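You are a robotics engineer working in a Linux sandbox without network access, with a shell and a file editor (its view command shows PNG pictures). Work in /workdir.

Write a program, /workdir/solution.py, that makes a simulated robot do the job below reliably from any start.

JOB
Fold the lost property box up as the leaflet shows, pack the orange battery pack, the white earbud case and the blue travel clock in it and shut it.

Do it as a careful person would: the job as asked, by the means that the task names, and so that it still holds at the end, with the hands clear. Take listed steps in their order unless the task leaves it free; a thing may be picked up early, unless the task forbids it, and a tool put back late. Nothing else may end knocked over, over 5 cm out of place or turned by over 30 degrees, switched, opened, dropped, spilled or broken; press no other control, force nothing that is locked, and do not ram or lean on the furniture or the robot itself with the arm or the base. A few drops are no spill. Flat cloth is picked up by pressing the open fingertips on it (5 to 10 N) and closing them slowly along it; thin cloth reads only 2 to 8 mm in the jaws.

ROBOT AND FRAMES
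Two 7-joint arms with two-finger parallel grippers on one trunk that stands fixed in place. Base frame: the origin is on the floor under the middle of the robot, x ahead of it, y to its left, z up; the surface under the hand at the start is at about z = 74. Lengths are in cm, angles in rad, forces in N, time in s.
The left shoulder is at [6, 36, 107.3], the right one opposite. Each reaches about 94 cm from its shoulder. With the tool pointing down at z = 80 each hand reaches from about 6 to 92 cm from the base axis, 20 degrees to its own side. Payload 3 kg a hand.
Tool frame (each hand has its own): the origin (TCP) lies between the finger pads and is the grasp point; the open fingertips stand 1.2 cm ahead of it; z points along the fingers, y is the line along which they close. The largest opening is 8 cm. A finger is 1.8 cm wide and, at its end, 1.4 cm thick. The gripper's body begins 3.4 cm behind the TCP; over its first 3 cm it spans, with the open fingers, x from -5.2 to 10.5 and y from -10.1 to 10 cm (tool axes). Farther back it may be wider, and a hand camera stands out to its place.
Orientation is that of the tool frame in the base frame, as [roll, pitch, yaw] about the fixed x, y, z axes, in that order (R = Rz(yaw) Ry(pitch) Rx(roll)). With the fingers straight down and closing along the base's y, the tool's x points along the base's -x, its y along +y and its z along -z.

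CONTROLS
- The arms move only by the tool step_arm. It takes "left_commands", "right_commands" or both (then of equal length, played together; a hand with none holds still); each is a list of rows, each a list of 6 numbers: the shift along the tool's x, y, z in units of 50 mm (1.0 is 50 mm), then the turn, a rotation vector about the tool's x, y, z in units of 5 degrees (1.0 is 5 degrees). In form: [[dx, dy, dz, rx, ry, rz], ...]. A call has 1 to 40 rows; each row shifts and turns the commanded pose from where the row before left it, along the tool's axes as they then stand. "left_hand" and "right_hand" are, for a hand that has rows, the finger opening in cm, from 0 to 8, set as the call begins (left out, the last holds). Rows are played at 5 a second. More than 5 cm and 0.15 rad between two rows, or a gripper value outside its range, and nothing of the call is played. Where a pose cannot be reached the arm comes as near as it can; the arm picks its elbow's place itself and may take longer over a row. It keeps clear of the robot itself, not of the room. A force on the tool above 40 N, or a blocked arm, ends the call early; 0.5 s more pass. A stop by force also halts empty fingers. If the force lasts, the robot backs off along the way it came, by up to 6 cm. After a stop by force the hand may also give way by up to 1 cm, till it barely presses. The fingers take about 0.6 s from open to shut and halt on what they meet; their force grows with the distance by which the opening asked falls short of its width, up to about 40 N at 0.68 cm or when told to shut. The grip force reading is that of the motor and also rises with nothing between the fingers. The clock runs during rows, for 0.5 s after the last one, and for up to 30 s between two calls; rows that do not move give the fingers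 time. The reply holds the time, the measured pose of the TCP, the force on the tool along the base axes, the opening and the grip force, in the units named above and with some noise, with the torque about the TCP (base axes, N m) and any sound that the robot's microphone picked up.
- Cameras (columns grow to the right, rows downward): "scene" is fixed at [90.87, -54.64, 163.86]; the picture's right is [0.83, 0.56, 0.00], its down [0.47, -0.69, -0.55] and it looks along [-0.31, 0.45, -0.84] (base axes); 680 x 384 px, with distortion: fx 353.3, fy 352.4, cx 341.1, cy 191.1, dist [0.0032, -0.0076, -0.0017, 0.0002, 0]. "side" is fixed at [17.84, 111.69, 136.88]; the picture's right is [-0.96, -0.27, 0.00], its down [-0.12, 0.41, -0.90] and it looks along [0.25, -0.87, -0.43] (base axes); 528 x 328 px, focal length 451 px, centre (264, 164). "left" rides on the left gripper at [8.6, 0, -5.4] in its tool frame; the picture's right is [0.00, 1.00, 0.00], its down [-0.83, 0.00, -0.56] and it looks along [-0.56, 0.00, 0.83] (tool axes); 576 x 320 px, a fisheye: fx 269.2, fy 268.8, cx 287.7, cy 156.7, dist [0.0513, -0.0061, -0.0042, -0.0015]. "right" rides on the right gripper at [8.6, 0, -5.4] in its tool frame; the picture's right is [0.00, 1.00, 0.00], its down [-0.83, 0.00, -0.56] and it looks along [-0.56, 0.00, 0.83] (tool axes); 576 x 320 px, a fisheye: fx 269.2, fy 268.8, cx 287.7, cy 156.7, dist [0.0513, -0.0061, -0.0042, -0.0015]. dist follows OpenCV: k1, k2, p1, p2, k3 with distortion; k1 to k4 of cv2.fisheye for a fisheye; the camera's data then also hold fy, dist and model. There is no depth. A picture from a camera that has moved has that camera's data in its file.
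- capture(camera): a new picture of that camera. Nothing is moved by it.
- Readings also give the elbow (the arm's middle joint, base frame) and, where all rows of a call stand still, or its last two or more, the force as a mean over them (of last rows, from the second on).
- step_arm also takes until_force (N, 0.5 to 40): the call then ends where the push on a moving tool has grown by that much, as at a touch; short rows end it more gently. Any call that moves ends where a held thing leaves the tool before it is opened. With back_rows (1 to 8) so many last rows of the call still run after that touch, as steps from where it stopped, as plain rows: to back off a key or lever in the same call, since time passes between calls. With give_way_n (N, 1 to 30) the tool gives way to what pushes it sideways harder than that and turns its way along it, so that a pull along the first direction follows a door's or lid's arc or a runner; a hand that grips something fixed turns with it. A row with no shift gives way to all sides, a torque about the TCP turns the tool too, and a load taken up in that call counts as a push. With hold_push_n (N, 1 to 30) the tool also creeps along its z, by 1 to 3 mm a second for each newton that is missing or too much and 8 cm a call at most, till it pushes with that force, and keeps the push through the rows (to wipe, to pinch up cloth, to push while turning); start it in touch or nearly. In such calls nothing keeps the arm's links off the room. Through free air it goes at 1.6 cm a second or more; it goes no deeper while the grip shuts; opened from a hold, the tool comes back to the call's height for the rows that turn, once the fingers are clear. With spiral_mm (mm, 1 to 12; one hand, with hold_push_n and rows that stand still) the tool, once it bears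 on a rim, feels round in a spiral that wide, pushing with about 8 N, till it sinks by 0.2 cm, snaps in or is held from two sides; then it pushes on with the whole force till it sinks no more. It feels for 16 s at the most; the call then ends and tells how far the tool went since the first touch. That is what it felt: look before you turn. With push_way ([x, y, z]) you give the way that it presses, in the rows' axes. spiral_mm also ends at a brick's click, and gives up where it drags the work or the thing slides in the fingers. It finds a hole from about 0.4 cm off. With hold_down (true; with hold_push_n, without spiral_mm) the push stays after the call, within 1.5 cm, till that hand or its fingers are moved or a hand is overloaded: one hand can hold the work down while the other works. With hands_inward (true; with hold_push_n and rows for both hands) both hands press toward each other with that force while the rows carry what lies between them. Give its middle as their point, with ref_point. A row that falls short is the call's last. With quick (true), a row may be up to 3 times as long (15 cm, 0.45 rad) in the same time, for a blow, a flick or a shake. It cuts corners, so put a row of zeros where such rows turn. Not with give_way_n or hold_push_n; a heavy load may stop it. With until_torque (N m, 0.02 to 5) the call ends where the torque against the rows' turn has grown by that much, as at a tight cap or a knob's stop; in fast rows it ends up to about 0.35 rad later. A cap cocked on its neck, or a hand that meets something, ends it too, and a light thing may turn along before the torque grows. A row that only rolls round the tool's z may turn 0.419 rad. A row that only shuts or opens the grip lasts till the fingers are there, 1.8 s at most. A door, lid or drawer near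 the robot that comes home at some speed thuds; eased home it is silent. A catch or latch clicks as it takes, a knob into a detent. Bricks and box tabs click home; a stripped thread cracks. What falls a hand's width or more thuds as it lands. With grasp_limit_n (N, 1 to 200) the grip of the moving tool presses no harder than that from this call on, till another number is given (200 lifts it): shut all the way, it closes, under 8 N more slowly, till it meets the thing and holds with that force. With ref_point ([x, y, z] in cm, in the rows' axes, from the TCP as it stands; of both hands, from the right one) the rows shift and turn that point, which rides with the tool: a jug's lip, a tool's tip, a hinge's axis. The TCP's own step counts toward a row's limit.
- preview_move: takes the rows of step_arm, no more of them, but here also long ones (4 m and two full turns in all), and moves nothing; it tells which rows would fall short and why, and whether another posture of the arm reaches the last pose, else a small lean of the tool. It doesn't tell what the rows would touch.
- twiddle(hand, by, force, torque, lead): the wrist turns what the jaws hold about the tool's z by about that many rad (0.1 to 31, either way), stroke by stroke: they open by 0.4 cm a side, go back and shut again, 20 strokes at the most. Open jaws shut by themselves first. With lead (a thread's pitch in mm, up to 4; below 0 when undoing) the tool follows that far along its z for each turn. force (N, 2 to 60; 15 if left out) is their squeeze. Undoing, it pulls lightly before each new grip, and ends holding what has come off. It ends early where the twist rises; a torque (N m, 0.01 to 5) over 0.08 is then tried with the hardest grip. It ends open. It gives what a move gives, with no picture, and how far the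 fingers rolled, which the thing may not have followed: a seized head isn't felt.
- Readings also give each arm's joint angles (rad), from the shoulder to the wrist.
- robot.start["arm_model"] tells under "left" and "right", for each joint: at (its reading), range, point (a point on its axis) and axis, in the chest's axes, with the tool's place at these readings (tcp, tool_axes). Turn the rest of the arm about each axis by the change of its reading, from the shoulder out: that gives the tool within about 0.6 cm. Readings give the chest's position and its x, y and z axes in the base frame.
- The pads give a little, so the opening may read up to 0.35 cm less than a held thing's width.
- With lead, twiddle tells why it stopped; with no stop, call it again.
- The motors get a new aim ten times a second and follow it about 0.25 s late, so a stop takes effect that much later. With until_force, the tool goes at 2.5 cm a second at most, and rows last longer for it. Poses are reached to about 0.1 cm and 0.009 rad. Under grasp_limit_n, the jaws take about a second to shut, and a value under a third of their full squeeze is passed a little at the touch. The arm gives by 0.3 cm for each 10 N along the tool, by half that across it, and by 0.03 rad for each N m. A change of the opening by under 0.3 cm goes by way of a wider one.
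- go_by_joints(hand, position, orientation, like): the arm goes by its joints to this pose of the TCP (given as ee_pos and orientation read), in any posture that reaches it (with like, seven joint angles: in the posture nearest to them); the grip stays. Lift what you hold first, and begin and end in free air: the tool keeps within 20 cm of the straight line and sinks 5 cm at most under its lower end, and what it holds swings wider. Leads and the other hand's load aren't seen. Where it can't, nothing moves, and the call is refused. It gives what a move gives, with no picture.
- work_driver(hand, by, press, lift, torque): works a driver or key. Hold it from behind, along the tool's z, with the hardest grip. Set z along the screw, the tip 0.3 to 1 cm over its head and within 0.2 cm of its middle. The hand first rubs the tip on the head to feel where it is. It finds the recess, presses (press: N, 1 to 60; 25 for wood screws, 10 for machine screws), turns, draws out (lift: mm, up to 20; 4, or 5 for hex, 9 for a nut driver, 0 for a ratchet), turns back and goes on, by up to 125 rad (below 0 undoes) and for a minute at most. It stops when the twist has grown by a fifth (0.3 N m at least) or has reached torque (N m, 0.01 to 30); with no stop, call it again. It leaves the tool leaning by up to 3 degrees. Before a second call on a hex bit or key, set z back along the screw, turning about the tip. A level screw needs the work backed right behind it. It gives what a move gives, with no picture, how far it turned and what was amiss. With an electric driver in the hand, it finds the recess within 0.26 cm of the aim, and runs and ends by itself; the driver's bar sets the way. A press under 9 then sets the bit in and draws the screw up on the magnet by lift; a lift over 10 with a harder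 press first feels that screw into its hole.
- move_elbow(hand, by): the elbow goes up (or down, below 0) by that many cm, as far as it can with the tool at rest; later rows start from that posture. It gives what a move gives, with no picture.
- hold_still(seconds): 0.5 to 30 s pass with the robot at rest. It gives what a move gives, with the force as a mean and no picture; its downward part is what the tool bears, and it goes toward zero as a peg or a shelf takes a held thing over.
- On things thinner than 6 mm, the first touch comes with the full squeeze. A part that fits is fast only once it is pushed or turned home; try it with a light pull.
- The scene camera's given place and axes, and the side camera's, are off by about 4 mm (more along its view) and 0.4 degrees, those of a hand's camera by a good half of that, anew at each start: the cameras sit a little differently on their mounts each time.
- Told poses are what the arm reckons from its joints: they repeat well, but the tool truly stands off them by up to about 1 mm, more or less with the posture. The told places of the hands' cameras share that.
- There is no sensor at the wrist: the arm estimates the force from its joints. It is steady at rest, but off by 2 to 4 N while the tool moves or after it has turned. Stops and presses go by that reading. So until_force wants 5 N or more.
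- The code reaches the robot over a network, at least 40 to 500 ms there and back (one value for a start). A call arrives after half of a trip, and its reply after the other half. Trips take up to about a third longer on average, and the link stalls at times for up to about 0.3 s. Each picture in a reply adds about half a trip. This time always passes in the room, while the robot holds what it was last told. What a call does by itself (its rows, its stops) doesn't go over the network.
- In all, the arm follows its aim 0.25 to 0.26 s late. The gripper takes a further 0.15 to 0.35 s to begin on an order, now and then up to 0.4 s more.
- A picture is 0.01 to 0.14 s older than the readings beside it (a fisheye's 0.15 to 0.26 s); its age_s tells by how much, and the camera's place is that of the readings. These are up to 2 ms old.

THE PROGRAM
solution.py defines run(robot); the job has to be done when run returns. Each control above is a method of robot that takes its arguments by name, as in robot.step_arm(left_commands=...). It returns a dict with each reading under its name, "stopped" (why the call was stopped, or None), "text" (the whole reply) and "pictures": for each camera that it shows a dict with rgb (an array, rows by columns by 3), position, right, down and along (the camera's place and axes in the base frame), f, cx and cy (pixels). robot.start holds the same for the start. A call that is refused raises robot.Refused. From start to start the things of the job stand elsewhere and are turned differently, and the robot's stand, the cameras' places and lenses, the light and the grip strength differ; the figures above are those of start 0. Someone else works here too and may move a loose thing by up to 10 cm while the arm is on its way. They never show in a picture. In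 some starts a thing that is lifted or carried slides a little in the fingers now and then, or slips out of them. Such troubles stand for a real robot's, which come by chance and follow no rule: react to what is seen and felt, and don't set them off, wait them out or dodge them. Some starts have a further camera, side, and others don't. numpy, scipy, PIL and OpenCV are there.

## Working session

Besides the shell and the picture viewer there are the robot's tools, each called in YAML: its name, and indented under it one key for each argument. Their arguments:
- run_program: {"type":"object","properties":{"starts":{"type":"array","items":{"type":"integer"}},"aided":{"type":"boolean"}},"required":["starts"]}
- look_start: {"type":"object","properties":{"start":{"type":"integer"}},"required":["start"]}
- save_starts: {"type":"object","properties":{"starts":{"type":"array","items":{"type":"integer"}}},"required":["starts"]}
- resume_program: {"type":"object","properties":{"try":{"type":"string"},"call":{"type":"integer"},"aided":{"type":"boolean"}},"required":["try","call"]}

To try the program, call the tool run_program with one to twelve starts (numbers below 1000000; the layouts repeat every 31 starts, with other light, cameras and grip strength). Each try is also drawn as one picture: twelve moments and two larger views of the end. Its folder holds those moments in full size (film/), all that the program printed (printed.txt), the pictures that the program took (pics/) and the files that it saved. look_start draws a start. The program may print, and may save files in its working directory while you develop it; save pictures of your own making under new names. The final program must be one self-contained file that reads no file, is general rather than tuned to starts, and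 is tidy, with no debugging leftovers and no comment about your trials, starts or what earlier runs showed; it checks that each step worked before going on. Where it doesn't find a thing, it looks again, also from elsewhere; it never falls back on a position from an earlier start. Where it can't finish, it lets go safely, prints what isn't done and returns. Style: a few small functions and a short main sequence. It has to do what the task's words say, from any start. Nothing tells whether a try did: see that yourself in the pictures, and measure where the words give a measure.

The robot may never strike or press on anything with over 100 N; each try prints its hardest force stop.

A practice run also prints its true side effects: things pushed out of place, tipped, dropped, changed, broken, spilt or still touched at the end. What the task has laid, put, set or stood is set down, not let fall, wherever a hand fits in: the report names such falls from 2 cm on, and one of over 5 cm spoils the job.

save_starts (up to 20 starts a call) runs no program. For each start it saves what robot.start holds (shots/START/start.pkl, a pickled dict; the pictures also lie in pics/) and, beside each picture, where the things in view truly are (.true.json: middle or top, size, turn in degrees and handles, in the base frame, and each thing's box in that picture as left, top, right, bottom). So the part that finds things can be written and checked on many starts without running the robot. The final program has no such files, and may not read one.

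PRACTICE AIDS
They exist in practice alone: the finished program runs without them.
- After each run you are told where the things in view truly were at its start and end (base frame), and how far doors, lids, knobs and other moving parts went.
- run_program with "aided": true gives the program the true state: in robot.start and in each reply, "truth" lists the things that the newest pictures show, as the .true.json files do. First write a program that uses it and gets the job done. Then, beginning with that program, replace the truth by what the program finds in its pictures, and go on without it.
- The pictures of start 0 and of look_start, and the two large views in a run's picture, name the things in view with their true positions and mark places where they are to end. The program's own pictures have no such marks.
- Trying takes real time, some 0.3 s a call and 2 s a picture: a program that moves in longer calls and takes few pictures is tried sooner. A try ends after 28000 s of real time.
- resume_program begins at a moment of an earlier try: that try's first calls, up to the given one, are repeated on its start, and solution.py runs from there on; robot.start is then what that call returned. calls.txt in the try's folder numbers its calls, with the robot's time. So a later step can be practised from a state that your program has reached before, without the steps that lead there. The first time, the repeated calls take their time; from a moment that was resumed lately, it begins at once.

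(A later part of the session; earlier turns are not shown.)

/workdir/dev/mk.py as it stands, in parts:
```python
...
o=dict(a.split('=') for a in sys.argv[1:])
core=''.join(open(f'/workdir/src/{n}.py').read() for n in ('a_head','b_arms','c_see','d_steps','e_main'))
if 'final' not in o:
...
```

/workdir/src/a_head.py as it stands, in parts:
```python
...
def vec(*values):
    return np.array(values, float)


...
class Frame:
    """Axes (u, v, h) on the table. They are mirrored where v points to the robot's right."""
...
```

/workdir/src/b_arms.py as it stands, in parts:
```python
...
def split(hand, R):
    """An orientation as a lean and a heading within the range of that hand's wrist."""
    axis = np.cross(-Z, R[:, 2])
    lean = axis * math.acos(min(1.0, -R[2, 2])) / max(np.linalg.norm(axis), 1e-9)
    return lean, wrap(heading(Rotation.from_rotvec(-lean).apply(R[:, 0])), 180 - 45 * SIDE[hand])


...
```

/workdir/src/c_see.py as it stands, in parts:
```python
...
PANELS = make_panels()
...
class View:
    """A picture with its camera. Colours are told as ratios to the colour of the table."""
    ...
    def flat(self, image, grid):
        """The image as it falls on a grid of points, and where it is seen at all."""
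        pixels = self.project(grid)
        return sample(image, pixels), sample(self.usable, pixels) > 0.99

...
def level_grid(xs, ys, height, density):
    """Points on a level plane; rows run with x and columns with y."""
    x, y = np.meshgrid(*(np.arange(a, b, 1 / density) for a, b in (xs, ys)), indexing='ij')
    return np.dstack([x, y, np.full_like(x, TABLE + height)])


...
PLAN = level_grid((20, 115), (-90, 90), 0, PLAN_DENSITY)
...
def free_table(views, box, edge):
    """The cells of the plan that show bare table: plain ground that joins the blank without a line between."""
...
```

run_program:
  starts: [34,43,47,49,51,56,58,60]
  aided: true

```text
start 34: the program ran to its end; ended at 44 s after 27 calls; force stops 0; side effects: none; picture: runs/033_start34/film.png
truly, at the start (base frame, cm): lost property box middle [58.8, 19.8, 74.1], turned -174.0 degrees; orange battery pack middle [68.2, -28.0, 75.0], turned 176.0 degrees; lost property box inside top [58.8, 19.7, 74.2], turned -174.0 degrees; white earbud case middle [47.7, -23.9, 75.1], turned 11.0 degrees; blue travel clock middle [64.1, 47.9, 74.9], turned -63.0 degrees; lost property box lid flap middle [62.4, -12.0, 74.1], turned to 0.0 degrees (shut 90.0, open 0.0); lost property box lid middle [61.2, -1.8, 74.1], turned to 0.0 degrees (shut 90.0, open 0.0); lost property box right front ear middle [45.5, 29.6, 74.1], turned to -0.0 degrees (shut 90.0, open 0.0); lost property box right side middle [46.7, 18.5, 74.1], turned to 0.0 degrees (shut 90.0, open 0.0); lost property box right lid wing middle [50.0, -3.4, 74.1], turned to 0.0 degrees (shut 90.0, open 0.0); lost property box left lid wing middle [72.5, -0.9, 74.1], turned to 0.0 degrees (shut 90.0, open 0.0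); lost property box front wall middle [57.6, 30.8, 74.1], turned to -0.0 degrees (shut 90.0, open 0.0); lost property box wall top middle [57.3, 33.6, 74.1], turned to -0.0 degrees (shut 90.0, open 0.0); lost property box inner wall middle [57.0, 36.4, 74.1], turned to -0.0 degrees (shut 90.0, open 0.0); lost property box right back ear middle [47.9, 7.6, 74.1], turned to 0.0 degrees (shut 90.0, open 0.0); lost property box back wall middle [60.0, 8.8, 74.1], turned to -0.0 degrees (shut 90.0, open 0.0)
truly, at the end (base frame, cm): lost property box middle [58.8, 19.8, 74.1], turned -174.0 degrees; orange battery pack middle [68.2, -28.0, 75.0], turned 176.0 degrees; lost property box inside top [58.8, 19.7, 74.2], turned -174.0 degrees; white earbud case middle [47.7, -23.9, 75.1], turned 11.0 degrees; blue travel clock middle [64.1, 47.9, 74.9], turned -63.0 degrees; lost property box inner wall middle [57.0, 36.4, 74.1], turned to -0.0 degrees (shut 90.0, open 0.0); lost property box wall top middle [57.3, 33.6, 74.1], turned to -0.0 degrees (shut 90.0, open 0.0); lost property box left front ear middle [69.7, 32.2, 74.1], turned to -0.0 degrees (shut 90.0, open 0.0); lost property box front wall middle [57.6, 30.8, 74.1], turned to -0.0 degrees (shut 90.0, open 0.0); lost property box right front ear middle [45.5, 29.6, 74.1], turned to -0.0 degrees (shut 90.0, open 0.0); masking tape middle [92.0, 55.0, 75.2], turned -90.0 degrees; lost property box left side middle [71.0, 21.2, 74.1], turned to 0.0 degrees (shut 90.0, open 0.0); box leaflet middle [88.5, 19.6, 87.3], turned -102.0 degrees; lost property box right side middle [46.7, 18.5, 74.1], turned to 0.0 degrees (shut 90.0, open 0.0); lost property box left back ear middle [72.1, 10.2, 74.1], turned to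 0.0 degrees (shut 90.0, open 0.0); lost property box lid flap middle [62.4, -12.0, 74.1], turned to 0.0 degrees (shut 90.0, open 0.0)
truly, parts that move: lost property box lid flap turns from 90 (shut) to 0 (open) degrees: 0 at the start, 0 to 0 on the way, 0 at the end; lost property box lid turns from 90 (shut) to 0 (open) degrees: 0 at the start, 0 to 0 on the way, 0 at the end; lost property box right front ear turns from 90 (shut) to 0 (open) degrees: -0 at the start, -0 to -0 on the way, -0 at the end; lost property box right side turns from 90 (shut) to 0 (open) degrees: 0 at the start, 0 to 0 on the way, 0 at the end; lost property box right lid wing turns from 90 (shut) to 0 (open) degrees: 0 at the start, 0 to 0 on the way, 0 at the end; lost property box left lid wing turns from 90 (shut) to 0 (open) degrees: 0 at the start, 0 to 0 on the way, 0 at the end; lost property box front wall turns from 90 (shut) to 0 (open) degrees: -0 at the start, -0 to -0 on the way, -0 at the end; lost property box wall top turns from 90 (shut) to 0 (open) degrees: -0 at the start, -0 to -0 on the way, -0 at the end

start 43: the program ran to its end; ended at 35 s after 27 calls; force stops 0; side effects: none; picture: runs/033_start43/film.png
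truly, at the start (base frame, cm): lost property box middle [60.2, 5.0, 74.1], turned 10.0 degrees; orange battery pack middle [58.3, -29.6, 75.0], turned -75.0 degrees; lost property box inside top [60.2, 5.2, 74.2], turned 10.0 degrees; white earbud case middle [80.3, -44.9, 75.1], turned -130.0 degrees; blue travel clock middle [66.7, 45.8, 74.9], turned -139.0 degrees; lost property box lid middle [56.5, 26.5, 74.1], turned to 0.0 degrees (shut 90.0, open 0.0); lost property box right lid wing middle [67.6, 28.8, 74.1], turned to 0.0 degrees (shut 90.0, open 0.0); lost property box back wall middle [58.3, 15.9, 74.1], turned to -0.0 degrees (shut 90.0, open 0.0); lost property box right back ear middle [70.3, 17.9, 74.1], turned to 0.0 degrees (shut 90.0, open 0.0); lost property box lid flap middle [54.8, 36.6, 74.1], turned to 0.0 degrees (shut 90.0, open 0.0); lost property box left lid wing middle [45.3, 25.0, 74.1], turned to 0.0 degrees (shut 90.0, open 0.0); lost property box left back ear middle [46.3, 13.8, 74.1], turned to 0.0 degrees (shut 90.0, open 0.0); lost property box right side middle [72.2, 7.1, 74.1], turned to 0.0 degrees (shut 90.0, open 0.0); lost property box left side middle [48.1, 3.0, 74.1], turned to 0.0 degrees (shut 90.0, open 0.0); lost property box inner wall middle [63.0, -11.4, 74.1], turned to -0.0 degrees (shut 90.0, open 0.0); lost property box wall top middle [62.5, -8.7, 74.1], turned to -0.0 degrees (shut 90.0, open 0.0)
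truly, at the end (base frame, cm): lost property box middle [60.2, 5.0, 74.1], turned 10.0 degrees; orange battery pack middle [58.3, -29.6, 75.0], turned -75.0 degrees; lost property box inside top [60.2, 5.2, 74.2], turned 10.0 degrees; white earbud case middle [80.3, -44.9, 75.1], turned -130.0 degrees; blue travel clock middle [66.7, 45.8, 74.9], turned -139.0 degrees; lost property box lid flap middle [54.8, 36.6, 74.1], turned to 0.0 degrees (shut 90.0, open 0.0); lost property box right lid wing middle [67.6, 28.8, 74.1], turned to 0.0 degrees (shut 90.0, open 0.0); lost property box lid middle [56.5, 26.5, 74.1], turned to 0.0 degrees (shut 90.0, open 0.0); lost property box right back ear middle [70.3, 17.9, 74.1], turned to 0.0 degrees (shut 90.0, open 0.0); lost property box left lid wing middle [45.3, 25.0, 74.1], turned to 0.0 degrees (shut 90.0, open 0.0); lost property box back wall middle [58.3, 15.9, 74.1], turned to -0.0 degrees (shut 90.0, open 0.0); masking tape middle [102.0, 50.0, 75.2], turned -90.0 degrees; lost property box left back ear middle [46.3, 13.8, 74.1], turned to 0.0 degrees (shut 90.0, open 0.0); lost property box right side middle [72.2, 7.1, 74.1], turned to 0.0 degrees (shut 90.0, open 0.0); lost property box inner wall middle [63.0, -11.4, 74.1], turned to -0.0 degrees (shut 90.0, open 0.0); lost property box left front ear middle [50.0, -8.0, 74.1], turned to -0.0 degrees (shut 90.0, open 0.0)
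truly, parts that move: lost property box lid turns from 90 (shut) to 0 (open) degrees: 0 at the start, 0 to 0 on the way, 0 at the end; lost property box right lid wing turns from 90 (shut) to 0 (open) degrees: 0 at the start, 0 to 0 on the way, 0 at the end; lost property box back wall turns from 90 (shut) to 0 (open) degrees: -0 at the start, -0 to -0 on the way, -0 at the end; lost property box right back ear turns from 90 (shut) to 0 (open) degrees: 0 at the start, 0 to 0 on the way, 0 at the end; lost property box lid flap turns from 90 (shut) to 0 (open) degrees: 0 at the start, 0 to 0 on the way, 0 at the end; lost property box left lid wing turns from 90 (shut) to 0 (open) degrees: 0 at the start, 0 to 0 on the way, 0 at the end; lost property box left back ear turns from 90 (shut) to 0 (open) degrees: 0 at the start, 0 to 0 on the way, 0 at the end; lost property box right side turns from 90 (shut) to 0 (open) degrees: 0 at the start, 0 to 0 on the way, 0 at the end

start 47: the program ran to its end; ended at 33 s after 27 calls; force stops 0; side effects: none; picture: runs/033_start47/film.png
truly, at the start (base frame, cm): lost property box middle [70.3, 18.0, 74.1], turned 160.0 degrees; orange battery pack middle [67.7, -22.5, 75.0], turned 1.0 degrees; lost property box inside top [70.2, 17.9, 74.2], turned 160.0 degrees; white earbud case middle [84.5, -15.1, 75.1], turned -4.0 degrees; blue travel clock middle [66.5, 54.3, 74.9], turned 109.0 degrees; lost property box lid flap middle [59.5, -12.2, 74.1], turned to 0.0 degrees (shut 90.0, open 0.0); lost property box right front ear middle [62.5, 32.6, 74.1], turned to -0.0 degrees (shut 90.0, open 0.0); lost property box lid middle [62.9, -2.5, 74.1], turned to 0.0 degrees (shut 90.0, open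 0.0); lost property box right side middle [58.8, 22.1, 74.1], turned to 0.0 degrees (shut 90.0, open 0.0); lost property box left lid wing middle [73.5, -6.7, 74.1], turned to 0.0 degrees (shut 90.0, open 0.0); lost property box right lid wing middle [52.2, 0.9, 74.1], turned to 0.0 degrees (shut 90.0, open 0.0); lost property box front wall middle [74.0, 28.4, 74.1], turned to -0.0 degrees (shut 90.0, open 0.0); lost property box wall top middle [74.9, 31.1, 74.1], turned to -0.0 degrees (shut 90.0, open 0.0); lost property box inner wall middle [75.9, 33.7, 74.1], turned to -0.0 degrees (shut 90.0, open 0.0); lost property box back wall middle [66.5, 7.6, 74.1], turned to -0.0 degrees (shut 90.0, open 0.0); lost property box right back ear middle [55.1, 11.7, 74.1], turned to 0.0 degrees (shut 90.0, open 0.0)
truly, at the end (base frame, cm): lost property box middle [70.3, 18.0, 74.1], turned 160.0 degrees; orange battery pack middle [67.7, -22.5, 75.0], turned 1.0 degrees; lost property box inside top [70.2, 17.9, 74.2], turned 160.0 degrees; white earbud case middle [84.5, -15.1, 75.1], turned -4.0 degrees; blue travel clock middle [66.5, 54.3, 74.9], turned 109.0 degrees; lost property box right front ear middle [62.5, 32.6, 74.1], turned to -0.0 degrees (shut 90.0, open 0.0); lost property box inner wall middle [75.9, 33.7, 74.1], turned to -0.0 degrees (shut 90.0, open 0.0); lost property box wall top middle [74.9, 31.1, 74.1], turned to -0.0 degrees (shut 90.0, open 0.0); lost property box front wall middle [74.0, 28.4, 74.1], turned to -0.0 degrees (shut 90.0, open 0.0); lost property box right side middle [58.8, 22.1, 74.1], turned to 0.0 degrees (shut 90.0, open 0.0); lost property box left front ear middle [85.5, 24.4, 74.1], turned to -0.0 degrees (shut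 90.0, open 0.0); lost property box lid flap middle [59.5, -12.2, 74.1], turned to 0.0 degrees (shut 90.0, open 0.0); masking tape middle [107.0, 60.0, 75.2], turned -90.0 degrees
truly, parts that move: lost property box lid flap turns from 90 (shut) to 0 (open) degrees: 0 at the start, 0 to 0 on the way, 0 at the end; lost property box right front ear turns from 90 (shut) to 0 (open) degrees: -0 at the start, -0 to -0 on the way, -0 at the end; lost property box lid turns from 90 (shut) to 0 (open) degrees: 0 at the start, 0 to 0 on the way, 0 at the end; lost property box right side turns from 90 (shut) to 0 (open) degrees: 0 at the start, 0 to 0 on the way, 0 at the end; lost property box left lid wing turns from 90 (shut) to 0 (open) degrees: 0 at the start, 0 to 0 on the way, 0 at the end; lost property box right lid wing turns from 90 (shut) to 0 (open) degrees: 0 at the start, 0 to 0 on the way, 0 at the end; lost property box front wall turns from 90 (shut) to 0 (open) degrees: -0 at the start, -0 to -0 on the way, -0 at the end; lost property box wall top turns from 90 (shut) to 0 (open) degrees: -0 at the start, -0 to -0 on the way, -0 at the end

start 49: the program ran to its end; ended at 36 s after 27 calls; force stops 0; side effects: none; picture: runs/033_start49/film.png
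truly, at the start (base frame, cm): lost property box middle [70.9, 0.7, 74.1], turned -169.0 degrees; orange battery pack middle [64.1, -36.9, 75.0], turned 108.0 degrees; lost property box inside top [70.9, 0.6, 74.2], turned -169.0 degrees; white earbud case middle [83.7, -44.3, 75.1], turned 118.0 degrees; blue travel clock middle [69.8, 36.9, 74.9], turned -164.0 degrees; lost property box inner wall middle [67.5, 17.1, 74.1], turned to -0.0 degrees (shut 90.0, open 0.0); lost property box wall top middle [68.1, 14.4, 74.1], turned to -0.0 degrees (shut 90.0, open 0.0); lost property box right front ear middle [56.7, 9.2, 74.1], turned to -0.0 degrees (shut 90.0, open 0.0); lost property box front wall middle [68.6, 11.6, 74.1], turned to -0.0 degrees (shut 90.0, open 0.0); lost property box left front ear middle [80.6, 14.1, 74.1], turned to -0.0 degrees (shut 90.0, open 0.0); lost property box right side middle [58.9, -1.7, 74.1], turned to 0.0 degrees (shut 90.0, open 0.0); lost property box left side middle [82.8, 3.2, 74.1], turned to 0.0 degrees (shut 90.0, open 0.0)
truly, at the end (base frame, cm): lost property box middle [70.9, 0.7, 74.1], turned -169.0 degrees; orange battery pack middle [64.1, -36.9, 75.0], turned 108.0 degrees; lost property box inside top [70.9, 0.6, 74.2], turned -169.0 degrees; white earbud case middle [83.7, -44.3, 75.1], turned 118.0 degrees; blue travel clock middle [69.8, 36.9, 74.9], turned -164.0 degrees; lost property box inner wall middle [67.5, 17.1, 74.1], turned to -0.0 degrees (shut 90.0, open 0.0); lost property box wall top middle [68.1, 14.4, 74.1], turned to -0.0 degrees (shut 90.0, open 0.0); lost property box left front ear middle [80.6, 14.1, 74.1], turned to -0.0 degrees (shut 90.0, open 0.0); lost property box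 front wall middle [68.6, 11.6, 74.1], turned to -0.0 degrees (shut 90.0, open 0.0); lost property box right lid wing middle [64.2, -23.2, 74.1], turned to 0.0 degrees (shut 90.0, open 0.0); lost property box right front ear middle [56.7, 9.2, 74.1], turned to -0.0 degrees (shut 90.0, open 0.0); lost property box lid flap middle [77.2, -30.7, 74.1], turned to 0.0 degrees (shut 90.0, open 0.0); lost property box left side middle [82.8, 3.2, 74.1], turned to 0.0 degrees (shut 90.0, open 0.0); lost property box right back ear middle [61.1, -12.5, 74.1], turned to 0.0 degrees (shut 90.0, open 0.0); lost property box lid middle [75.2, -20.6, 74.1], turned to 0.0 degrees (shut 90.0, open 0.0); lost property box right side middle [58.9, -1.7, 74.1], turned to 0.0 degrees (shut 90.0, open 0.0)
truly, parts that move: lost property box inner wall turns from 90 (shut) to 0 (open) degrees: -0 at the start, -0 to -0 on the way, -0 at the end; lost property box wall top turns from 90 (shut) to 0 (open) degrees: -0 at the start, -0 to -0 on the way, -0 at the end; lost property box right front ear turns from 90 (shut) to 0 (open) degrees: -0 at the start, -0 to -0 on the way, -0 at the end; lost property box front wall turns from 90 (shut) to 0 (open) degrees: -0 at the start, -0 to -0 on the way, -0 at the end; lost property box left front ear turns from 90 (shut) to 0 (open) degrees: -0 at the start, -0 to -0 on the way, -0 at the end; lost property box right side turns from 90 (shut) to 0 (open) degrees: 0 at the start, 0 to 0 on the way, 0 at the end; lost property box left side turns from 90 (shut) to 0 (open) degrees: 0 at the start, 0 to 0 on the way, 0 at the end; lost property box right lid wing turns from 90 (shut) to 0 (open) degrees: 0 at the start, 0 to 0 on the way, 0 at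 the end

start 51: the program ran to its end; ended at 37 s after 27 calls; force stops 0; side effects: none; picture: runs/033_start51/film.png
truly, at the start (base frame, cm): lost property box middle [62.1, 0.4, 74.1], turned 174.0 degrees; orange battery pack middle [60.2, -40.8, 75.0], turned 115.0 degrees; lost property box inside top [62.1, 0.3, 74.2], turned 174.0 degrees; white earbud case middle [73.1, -31.3, 75.2], turned -78.0 degrees; blue travel clock middle [63.4, 34.0, 74.9], turned 160.0 degrees; lost property box right front ear middle [51.2, 12.8, 74.1], turned to -0.0 degrees (shut 90.0, open 0.0); lost property box lid flap middle [58.6, -31.5, 74.1], turned to 0.0 degrees (shut 90.0, open 0.0); lost property box lid middle [59.7, -21.3, 74.1], turned to -0.0 degrees (shut 90.0, open 0.0); lost property box left lid wing middle [70.9, -22.9, 74.1], turned to -0.0 degrees (shut 90.0, open 0.0); lost property box inner wall middle [63.9, 17.0, 74.1], turned to -0.0 degrees (shut 90.0, open 0.0); lost property box wall top middle [63.6, 14.2, 74.1], turned to -0.0 degrees (shut 90.0, open 0.0); lost property box front wall middle [63.3, 11.4, 74.1], turned to -0.0 degrees (shut 90.0, open 0.0); lost property box right side middle [50.0, 1.7, 74.1], turned to -0.0 degrees (shut 90.0, open 0.0); lost property box right lid wing middle [48.4, -20.4, 74.1], turned to 0.0 degrees (shut 90.0, open 0.0); lost property box back wall middle [60.9, -10.6, 74.1], turned to -0.0 degrees (shut 90.0, open 0.0); lost property box left back ear middle [73.0, -11.9, 74.1], turned to 0.0 degrees (shut 90.0, open 0.0)
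truly, at the end (base frame, cm): lost property box middle [62.1, 0.4, 74.1], turned 174.0 degrees; orange battery pack middle [60.2, -40.8, 75.0], turned 115.0 degrees; lost property box inside top [62.1, 0.3, 74.2], turned 174.0 degrees; white earbud case middle [73.1, -31.3, 75.2], turned -78.0 degrees; blue travel clock middle [63.4, 34.0, 74.9], turned 160.0 degrees; lost property box inner wall middle [63.9, 17.0, 74.1], turned to -0.0 degrees (shut 90.0, open 0.0); lost property box wall top middle [63.6, 14.2, 74.1], turned to -0.0 degrees (shut 90.0, open 0.0); lost property box lid flap middle [58.6, -31.5, 74.1], turned to 0.0 degrees (shut 90.0, open 0.0); lost property box front wall middle [63.3, 11.4, 74.1], turned to -0.0 degrees (shut 90.0, open 0.0); lost property box right front ear middle [51.2, 12.8, 74.1], turned to -0.0 degrees (shut 90.0, open 0.0); lost property box left front ear middle [75.4, 10.1, 74.1], turned to 0.0 degrees (shut 90.0, open 0.0); lost property box right lid wing middle [48.4, -20.4, 74.1], turned to 0.0 degrees (shut 90.0, open 0.0); lost property box lid middle [59.7, -21.3, 74.1], turned to -0.0 degrees (shut 90.0, open 0.0); lost property box left lid wing middle [70.9, -22.9, 74.1], turned to -0.0 degrees (shut 90.0, open 0.0); lost property box right side middle [50.0, 1.7, 74.1], turned to -0.0 degrees (shut 90.0, open 0.0); lost property box left side middle [74.3, -1.0, 74.1], turned to 0.0 degrees (shut 90.0, open 0.0)
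truly, parts that move: lost property box right front ear turns from 90 (shut) to 0 (open) degrees: -0 at the start, -0 to -0 on the way, -0 at the end; lost property box lid flap turns from 90 (shut) to 0 (open) degrees: 0 at the start, 0 to 0 on the way, 0 at the end; lost property box lid turns from 90 (shut) to 0 (open) degrees: -0 at the start, -0 to -0 on the way, -0 at the end; lost property box left lid wing turns from 90 (shut) to 0 (open) degrees: -0 at the start, -0 to -0 on the way, -0 at the end; lost property box inner wall turns from 90 (shut) to 0 (open) degrees: -0 at the start, -0 to -0 on the way, -0 at the end; lost property box wall top turns from 90 (shut) to 0 (open) degrees: -0 at the start, -0 to -0 on the way, -0 at the end; lost property box front wall turns from 90 (shut) to 0 (open) degrees: -0 at the start, -0 to -0 on the way, -0 at the end; lost property box right side turns from 90 (shut) to 0 (open) degrees: -0 at the start, -0 to -0 on the way, -0 at the end

start 56: the program ran to its end; ended at 34 s after 27 calls; force stops 0; side effects: none; picture: runs/033_start56/film.png
truly, at the start (base frame, cm): lost property box middle [65.1, 13.5, 74.1], turned 180.0 degrees; orange battery pack middle [87.8, -26.8, 75.0], turned 22.0 degrees; lost property box inside top [65.1, 13.4, 74.2], turned 180.0 degrees; white earbud case middle [63.2, -30.0, 75.1], turned -163.0 degrees; blue travel clock middle [57.9, 42.8, 74.9], turned -101.0 degrees; lost property box right side middle [52.9, 13.6, 74.1], turned to 0.0 degrees (shut 90.0, open 0.0); lost property box right front ear middle [53.0, 24.7, 74.1], turned to -0.0 degrees (shut 90.0, open 0.0); lost property box lid flap middle [65.0, -18.5, 74.1], turned to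 0.0 degrees (shut 90.0, open 0.0); lost property box right back ear middle [52.9, 2.6, 74.1], turned to 0.0 degrees (shut 90.0, open 0.0); lost property box front wall middle [65.2, 24.6, 74.1], turned to -0.0 degrees (shut 90.0, open 0.0); lost property box lid middle [65.1, -8.2, 74.1], turned to 0.0 degrees (shut 90.0, open 0.0); lost property box wall top middle [65.2, 27.5, 74.1], turned to -0.0 degrees (shut 90.0, open 0.0); lost property box inner wall middle [65.2, 30.3, 74.1], turned to -0.0 degrees (shut 90.0, open 0.0); lost property box right lid wing middle [53.8, -8.6, 74.1], turned to 0.0 degrees (shut 90.0, open 0.0); lost property box left lid wing middle [76.4, -8.6, 74.1], turned to 0.0 degrees (shut 90.0, open 0.0); lost property box back wall middle [65.1, 2.5, 74.1], turned to -0.0 degrees (shut 90.0, open 0.0)
truly, at the end (base frame, cm): lost property box middle [65.1, 13.5, 74.1], turned 180.0 degrees; orange battery pack middle [87.8, -26.8, 75.0], turned 22.0 degrees; lost property box inside top [65.1, 13.4, 74.2], turned 180.0 degrees; white earbud case middle [63.2, -30.0, 75.1], turned -163.0 degrees; blue travel clock middle [57.9, 42.8, 74.9], turned -101.0 degrees; lost property box inner wall middle [65.2, 30.3, 74.1], turned to -0.0 degrees (shut 90.0, open 0.0); lost property box wall top middle [65.2, 27.5, 74.1], turned to -0.0 degrees (shut 90.0, open 0.0); lost property box right front ear middle [53.0, 24.7, 74.1], turned to -0.0 degrees (shut 90.0, open 0.0); lost property box front wall middle [65.2, 24.6, 74.1], turned to -0.0 degrees (shut 90.0, open 0.0); lost property box left front ear middle [77.3, 24.7, 74.1], turned to -0.0 degrees (shut 90.0, open 0.0); lost property box right side middle [52.9, 13.6, 74.1], turned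 to 0.0 degrees (shut 90.0, open 0.0); lost property box lid flap middle [65.0, -18.5, 74.1], turned to 0.0 degrees (shut 90.0, open 0.0); lost property box left side middle [77.3, 13.5, 74.1], turned to 0.0 degrees (shut 90.0, open 0.0); lost property box right lid wing middle [53.8, -8.6, 74.1], turned to 0.0 degrees (shut 90.0, open 0.0)
truly, parts that move: lost property box right side turns from 90 (shut) to 0 (open) degrees: 0 at the start, 0 to 0 on the way, 0 at the end; lost property box right front ear turns from 90 (shut) to 0 (open) degrees: -0 at the start, -0 to -0 on the way, -0 at the end; lost property box lid flap turns from 90 (shut) to 0 (open) degrees: 0 at the start, 0 to 0 on the way, 0 at the end; lost property box right back ear turns from 90 (shut) to 0 (open) degrees: 0 at the start, 0 to 0 on the way, 0 at the end; lost property box front wall turns from 90 (shut) to 0 (open) degrees: -0 at the start, -0 to -0 on the way, -0 at the end; lost property box lid turns from 90 (shut) to 0 (open) degrees: 0 at the start, 0 to 0 on the way, 0 at the end; lost property box wall top turns from 90 (shut) to 0 (open) degrees: -0 at the start, -0 to -0 on the way, -0 at the end; lost property box inner wall turns from 90 (shut) to 0 (open) degrees: -0 at the start, -0 to -0 on the way, -0 at the end

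start 58: the program ran to its end; ended at 47 s after 27 calls; force stops 0; side effects: none; picture: runs/033_start58/film.png
truly, at the start (base frame, cm): lost property box middle [72.6, 24.1, 74.1], turned 151.0 degrees; orange battery pack middle [62.0, -20.0, 75.0], turned -73.0 degrees; lost property box inside top [72.5, 24.0, 74.2], turned 151.0 degrees; white earbud case middle [81.8, -19.9, 75.1], turned -133.0 degrees; blue travel clock middle [75.4, 55.7, 74.9], turned 52.0 degrees; lost property box right back ear middle [56.6, 20.3, 74.1], turned to 0.0 degrees (shut 90.0, open 0.0); lost property box lid flap middle [57.1, -4.0, 74.1], turned to 0.0 degrees (shut 90.0, open 0.0); lost property box right side middle [61.9, 30.0, 74.1], turned to 0.0 degrees (shut 90.0, open 0.0); lost property box right lid wing middle [52.0, 10.2, 74.1], turned to 0.0 degrees (shut 90.0, open 0.0); lost property box lid middle [62.0, 5.0, 74.1], turned to 0.0 degrees (shut 90.0, open 0.0); lost property box back wall middle [67.2, 14.4, 74.1], turned to -0.0 degrees (shut 90.0, open 0.0); lost property box right front ear middle [67.3, 39.7, 74.1], turned to -0.0 degrees (shut 90.0, open 0.0)
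truly, at the end (base frame, cm): lost property box middle [72.6, 24.1, 74.1], turned 151.0 degrees; orange battery pack middle [62.0, -20.0, 75.0], turned -73.0 degrees; lost property box inside top [72.5, 24.0, 74.2], turned 151.0 degrees; white earbud case middle [81.8, -19.9, 75.1], turned -133.0 degrees; blue travel clock middle [75.4, 55.7, 74.9], turned 52.0 degrees; lost property box right front ear middle [67.3, 39.7, 74.1], turned to -0.0 degrees (shut 90.0, open 0.0); lost property box inner wall middle [80.7, 38.7, 74.1], turned to -0.0 degrees (shut 90.0, open 0.0); lost property box wall top middle [79.3, 36.2, 74.1], turned to -0.0 degrees (shut 90.0, open 0.0); lost property box front wall middle [77.9, 33.8, 74.1], turned to -0.0 degrees (shut 90.0, open 0.0); lost property box right side middle [61.9, 30.0, 74.1], turned to 0.0 degrees (shut 90.0, open 0.0); lost property box left front ear middle [88.6, 27.9, 74.1], turned to -0.0 degrees (shut 90.0, open 0.0); masking tape middle [107.0, 60.0, 75.2], turned -90.0 degrees; lost property box left side middle [83.3, 18.2, 74.1], turned to 0.0 degrees (shut 90.0, open 0.0); lost property box right back ear middle [56.6, 20.3, 74.1], turned to 0.0 degrees (shut 90.0, open 0.0)
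truly, parts that move: lost property box right back ear turns from 90 (shut) to 0 (open) degrees: 0 at the start, 0 to 0 on the way, 0 at the end; lost property box lid flap turns from 90 (shut) to 0 (open) degrees: 0 at the start, 0 to 0 on the way, 0 at the end; lost property box right side turns from 90 (shut) to 0 (open) degrees: 0 at the start, 0 to 0 on the way, 0 at the end; lost property box right lid wing turns from 90 (shut) to 0 (open) degrees: 0 at the start, 0 to 0 on the way, 0 at the end; lost property box lid turns from 90 (shut) to 0 (open) degrees: 0 at the start, 0 to 0 on the way, 0 at the end; lost property box back wall turns from 90 (shut) to 0 (open) degrees: -0 at the start, -0 to -0 on the way, -0 at the end; lost property box right front ear turns from 90 (shut) to 0 (open) degrees: -0 at the start, -0 to -0 on the way, -0 at the end; lost property box left back ear turns from 90 (shut) to 0 (open) degrees: 0 at the start, 0 to 0 on the way, 0 at the end

start 60: the program ran to its end; ended at 35 s after 27 calls; force stops 0; side effects: none; picture: runs/033_start60/film.png
truly, at the start (base frame, cm): lost property box middle [65.0, -7.6, 74.1], turned -171.0 degrees; orange battery pack middle [71.6, -39.6, 75.2], turned 43.0 degrees; lost property box inside top [65.0, -7.7, 74.2], turned -171.0 degrees; white earbud case middle [81.1, -52.2, 75.1], turned 26.0 degrees; blue travel clock middle [53.2, 16.0, 74.9], turned -35.0 degrees; lost property box right lid wing middle [57.5, -31.3, 74.1], turned to 0.0 degrees (shut 90.0, open 0.0); lost property box inner wall middle [62.3, 8.9, 74.1], turned to -0.0 degrees (shut 90.0, open 0.0); lost property box wall top middle [62.7, 6.1, 74.1], turned to -0.0 degrees (shut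 90.0, open 0.0); lost property box front wall middle [63.2, 3.3, 74.1], turned to -0.0 degrees (shut 90.0, open 0.0); lost property box lid flap middle [70.2, -39.3, 74.1], turned to -0.0 degrees (shut 90.0, open 0.0); lost property box lid middle [68.6, -29.1, 74.1], turned to -0.0 degrees (shut 90.0, open 0.0); lost property box right front ear middle [51.2, 1.4, 74.1], turned to -0.0 degrees (shut 90.0, open 0.0); lost property box right back ear middle [54.8, -20.5, 74.1], turned to 0.0 degrees (shut 90.0, open 0.0); lost property box left front ear middle [75.2, 5.4, 74.1], turned to -0.0 degrees (shut 90.0, open 0.0); lost property box back wall middle [66.8, -18.5, 74.1], turned to -0.0 degrees (shut 90.0, open 0.0); lost property box right side middle [53.0, -9.6, 74.1], turned to -0.0 degrees (shut 90.0, open 0.0)
truly, at the end (base frame, cm): lost property box middle [65.0, -7.6, 74.1], turned -171.0 degrees; orange battery pack middle [71.6, -39.6, 75.2], turned 43.0 degrees; lost property box inside top [65.0, -7.7, 74.2], turned -171.0 degrees; white earbud case middle [81.1, -52.2, 75.1], turned 26.0 degrees; blue travel clock middle [53.2, 16.0, 74.9], turned -35.0 degrees; lost property box inner wall middle [62.3, 8.9, 74.1], turned to -0.0 degrees (shut 90.0, open 0.0); lost property box wall top middle [62.7, 6.1, 74.1], turned to -0.0 degrees (shut 90.0, open 0.0); lost property box right front ear middle [51.2, 1.4, 74.1], turned to -0.0 degrees (shut 90.0, open 0.0); lost property box front wall middle [63.2, 3.3, 74.1], turned to -0.0 degrees (shut 90.0, open 0.0); lost property box right lid wing middle [57.5, -31.3, 74.1], turned to 0.0 degrees (shut 90.0, open 0.0); lost property box left front ear middle [75.2, 5.4, 74.1], turned to -0.0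 degrees (shut 90.0, open 0.0); lost property box right side middle [53.0, -9.6, 74.1], turned to -0.0 degrees (shut 90.0, open 0.0); lost property box lid flap middle [70.2, -39.3, 74.1], turned to -0.0 degrees (shut 90.0, open 0.0); lost property box right back ear middle [54.8, -20.5, 74.1], turned to 0.0 degrees (shut 90.0, open 0.0); lost property box lid middle [68.6, -29.1, 74.1], turned to -0.0 degrees (shut 90.0, open 0.0); lost property box left side middle [77.1, -5.6, 74.1], turned to 0.0 degrees (shut 90.0, open 0.0)
truly, parts that move: lost property box right lid wing turns from 90 (shut) to 0 (open) degrees: 0 at the start, 0 to 0 on the way, 0 at the end; lost property box inner wall turns from 90 (shut) to 0 (open) degrees: -0 at the start, -0 to -0 on the way, -0 at the end; lost property box wall top turns from 90 (shut) to 0 (open) degrees: -0 at the start, -0 to -0 on the way, -0 at the end; lost property box front wall turns from 90 (shut) to 0 (open) degrees: -0 at the start, -0 to -0 on the way, -0 at the end; lost property box lid flap turns from 90 (shut) to 0 (open) degrees: -0 at the start, -0 to -0 on the way, -0 at the end; lost property box lid turns from 90 (shut) to 0 (open) degrees: -0 at the start, -0 to -0 on the way, -0 at the end; lost property box right front ear turns from 90 (shut) to 0 (open) degrees: -0 at the start, -0 to -0 on the way, -0 at the end; lost property box right back ear turns from 90 (shut) to 0 (open) degrees: 0 at the start, 0 to 0 on the way, 0 at the end
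```

```bash
cd /workdir; cat > dev/off.py <<'E'
import sys,json,glob,pickle,time
exec(''.join(open(f'/workdir/src/{n}.py').read() for n in ('a_head','b_arms','c_see','d_steps','e_main')))
np.set_printoptions(precision=2,suppress=True,linewidth=200,legacy='1.25')
EDGES=[35,50,45,35,45,45,45,45,40,45,40,45,45,45,40,45,50,40,55,40,50,45,40,50,40,50,45,50,40,40,45]
def load(d): return pickle.load(open(d+'/log.pkl','rb'))
def startno(d): return int(d.split('start')[-1].split('_')[0])
def mkview(s,cal=True): return View(s['picture'],s['offset'] if cal else (0,)*6,s['tool'],s['opening'])
def tbox(s):
    b=s['truth']['lost property box']; return Frame(b['centre'],b['yaw']-90)
def tangles(s):
    near,far=('right','left')[::tbox(s).mirror]; out={}
    for name in PANELS:
        t=s['truth'].get('lost property box '+name.replace('near',near).replace('far',far).replace('flap','lid flap').replace('wing','lid wing'))
        if t: out[name]=t['now']
    return out
def bright(rgb): return np.clip(rgb[...,::-1]*(230/np.percentile(rgb,98)),0,255).astype(np.uint8)
def grid_out(ims,cols,f='/workdir/tmp/a.png'):
    H=max(i.shape[0] for i in ims); W=max(i.shape[1] for i in ims)
    ims=[cv2.copyMakeBorder(i,0,H-i.shape[0],0,W-i.shape[1],0) for i in ims]
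    while len(ims)%cols: ims.append(ims[0]*0)
    cv2.imwrite(f,np.vstack([np.hstack(ims[i:i+cols]) for i in range(0,len(ims),cols)]))
E
cat > tmp/t3.py <<'E'
exec(open('/workdir/dev/off.py').read())
ims=[]
for d in sorted(glob.glob('runs/033*')):
    L,S=load(d); V=[mkview(s) for s in S[:2]]; box=tbox(S[1]); e=EDGES[startno(d)%31]
    for v in V:
        c,seen=v.flat(v.rgb,PLAN); ims.append(np.ascontiguousarray(np.clip(c[...,::-1]*130*seen[...,None],0,255).astype(np.uint8)))
    f=free_table(V,box,e); ims.append(np.dstack([f*255]*3).astype(np.uint8))
grid_out(ims,3)
E
python3 tmp/t3.py
```

```text
(no output)
```

View /workdir/tmp/a.png

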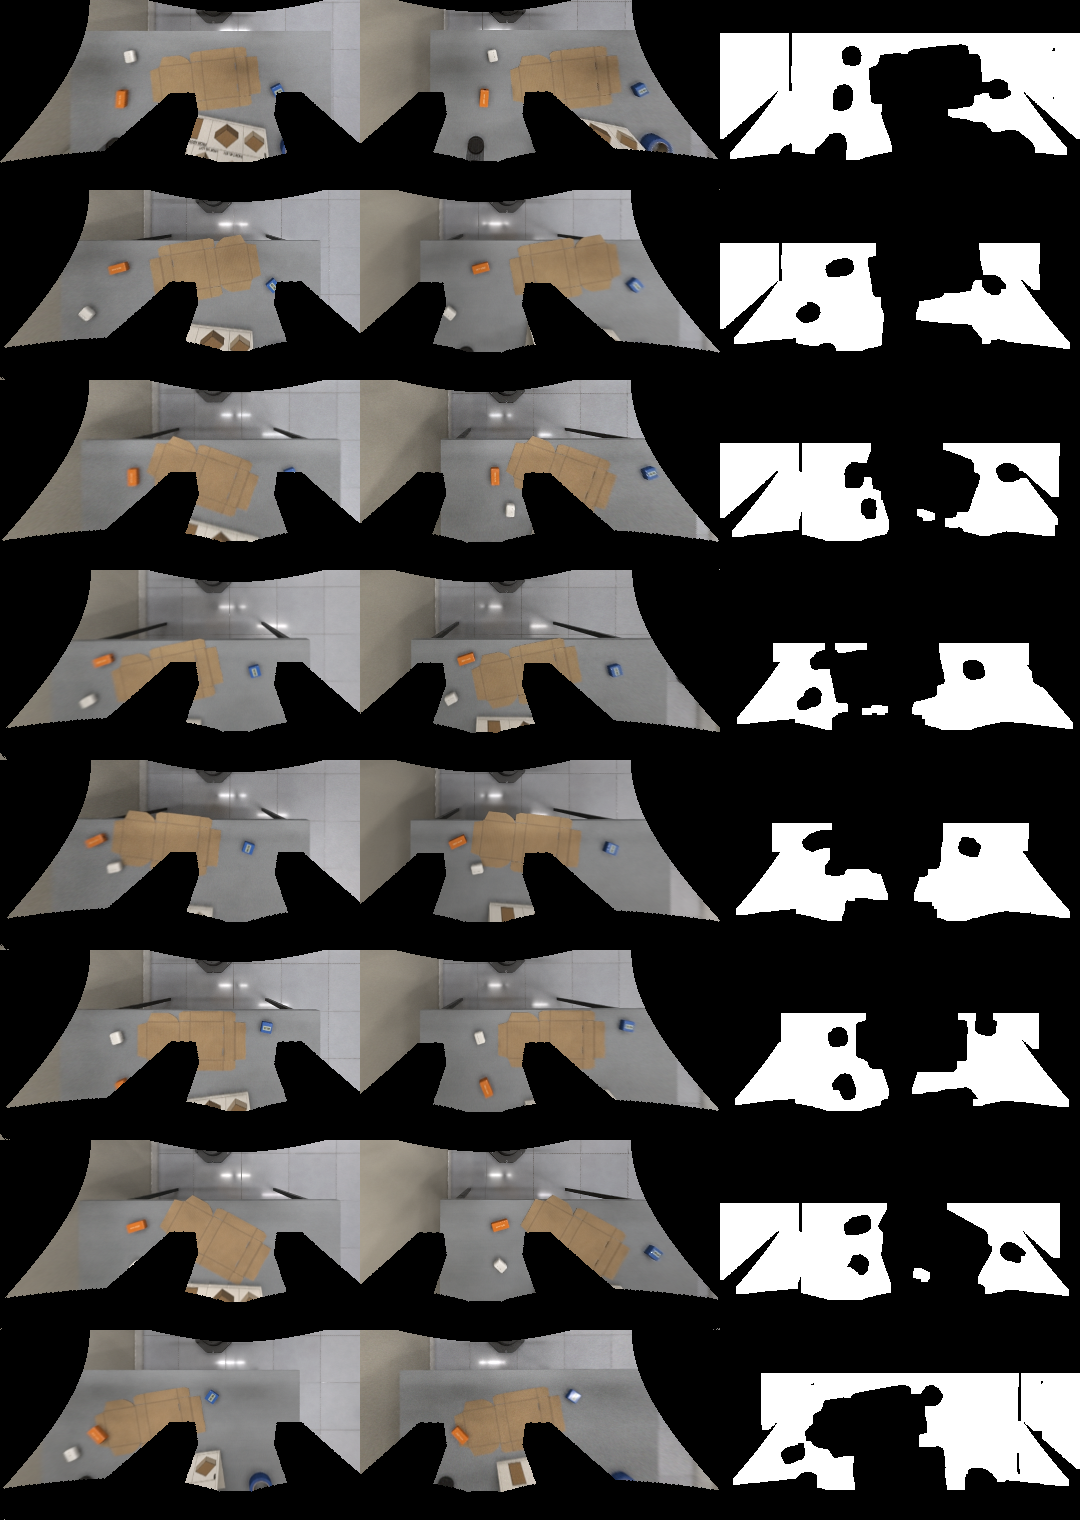

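```bash
cd /workdir; cat > tmp/t4.py <<'E'
exec(open('/workdir/dev/off.py').read())
def prof(view,grid):
    colour,seen=view.flat(np.log(cv2.GaussianBlur(view.rgb,(0,0),0.8)+0.05),grid)
    seen&=cv2.dilate(view.flat(view.card*(view.warm>0.36),grid)[0],np.ones((7,3)))<0.5
    colour=cv2.blur(colour,(5,1))
    ch=np.linalg.norm(colour[4:]-colour[:-4],axis=2); ok=seen[4:]&seen[:-4]
    return np.ma.array(ch,mask=~ok)
ims=[]
for d in sorted(glob.glob('runs/033*')):
    L,S=load(d); V=[mkview(s) for s in S[:4]]; box=tbox(S[1]); e=EDGES[startno(d)%31]
    G=[level_grid((25,box.origin[0]),(-44,54),0,4)[::-1]]+[level_grid((e+2,e+26),(40,90),0,4).transpose(1,0,2)*vec(1,s,1) for s in (1,-1)]
    out=[]
    for g,ax,vs in zip(G,(0,1,1),(V[:2],V[0::2],V[1::2])):
        P=np.ma.hstack([prof(v,g) for v in vs]); m=np.ma.median(P,1).filled(0); m[P.count(1)<30]=0
        x=g[2:-2,0,ax]
        pk=[i for i in np.argsort(-m) if m[i]==m[max(0,i-8):i+9].max()][:3]
        out.append(f"{[(x[i],round(m[i],3)) for i in pk]} {np.median(m):.3f}")
    print(d[-2:],e,*out,sep='\n   ')
E
python3 tmp/t4.py
```

```text
34
   35
   [(35.0, 0.293), (28.0, 0.109), (48.0, 0.034)] 0.021
   [(75.25, 0.087), (40.5, 0.024), (53.25, 0.018)] 0.010
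   [(-55.0, 0.251), (-61.75, 0.036), (-64.5, 0.036)] 0.013
43
   45
   [(45.0, 0.606), (42.0, 0.146), (26.5, 0.079)] 0.019
   [(70.0, 0.226), (74.75, 0.031), (42.75, 0.03)] 0.009
   [(-60.0, 0.204), (-64.75, 0.037), (-47.75, 0.014)] 0.011
47
   50
   [(49.75, 0.548), (27.0, 0.139), (45.25, 0.107)] 0.025
   [(80.0, 0.206), (54.25, 0.026), (50.0, 0.022)] 0.011
   [(-49.75, 0.361), (-53.75, 0.046), (-63.75, 0.023)] 0.018
49
   55
   [(54.75, 0.558), (27.75, 0.112), (46.0, 0.102)] 0.019
   [(64.75, 0.223), (40.5, 0.026), (73.0, 0.017)] 0.008
   [(-64.5, 0.208), (-67.75, 0.042), (-43.0, 0.023)] 0.014
51
   50
   [(50.0, 0.618), (27.0, 0.136), (43.25, 0.072)] 0.027
   [(64.75, 0.318), (82.5, 0.018), (71.0, 0.015)] 0.010
   [(-65.0, 0.245), (-71.75, 0.025), (-47.75, 0.015)] 0.011
56
   50
   [(49.75, 0.546), (27.0, 0.154), (43.75, 0.099)] 0.022
   [(70.0, 0.256), (40.75, 0.026), (74.5, 0.025)] 0.009
   [(-60.25, 0.205), (-50.5, 0.018), (-40.5, 0.017)] 0.012
58
   50
   [(49.5, 0.437), (27.0, 0.149), (43.5, 0.116)] 0.017
   [(80.25, 0.138), (44.75, 0.018), (40.5, 0.017)] 0.007
   [(-50.0, 0.228), (-53.5, 0.043), (-56.25, 0.041)] 0.012
60
   40
   [(39.5, 0.22), (47.5, 0.055), (54.75, 0.039)] 0.021
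   [(59.5, 0.286), (70.5, 0.028), (80.5, 0.026)] 0.008
   [(-70.5, 0.128), (-59.75, 0.023), (-51.0, 0.02)] 0.015
```

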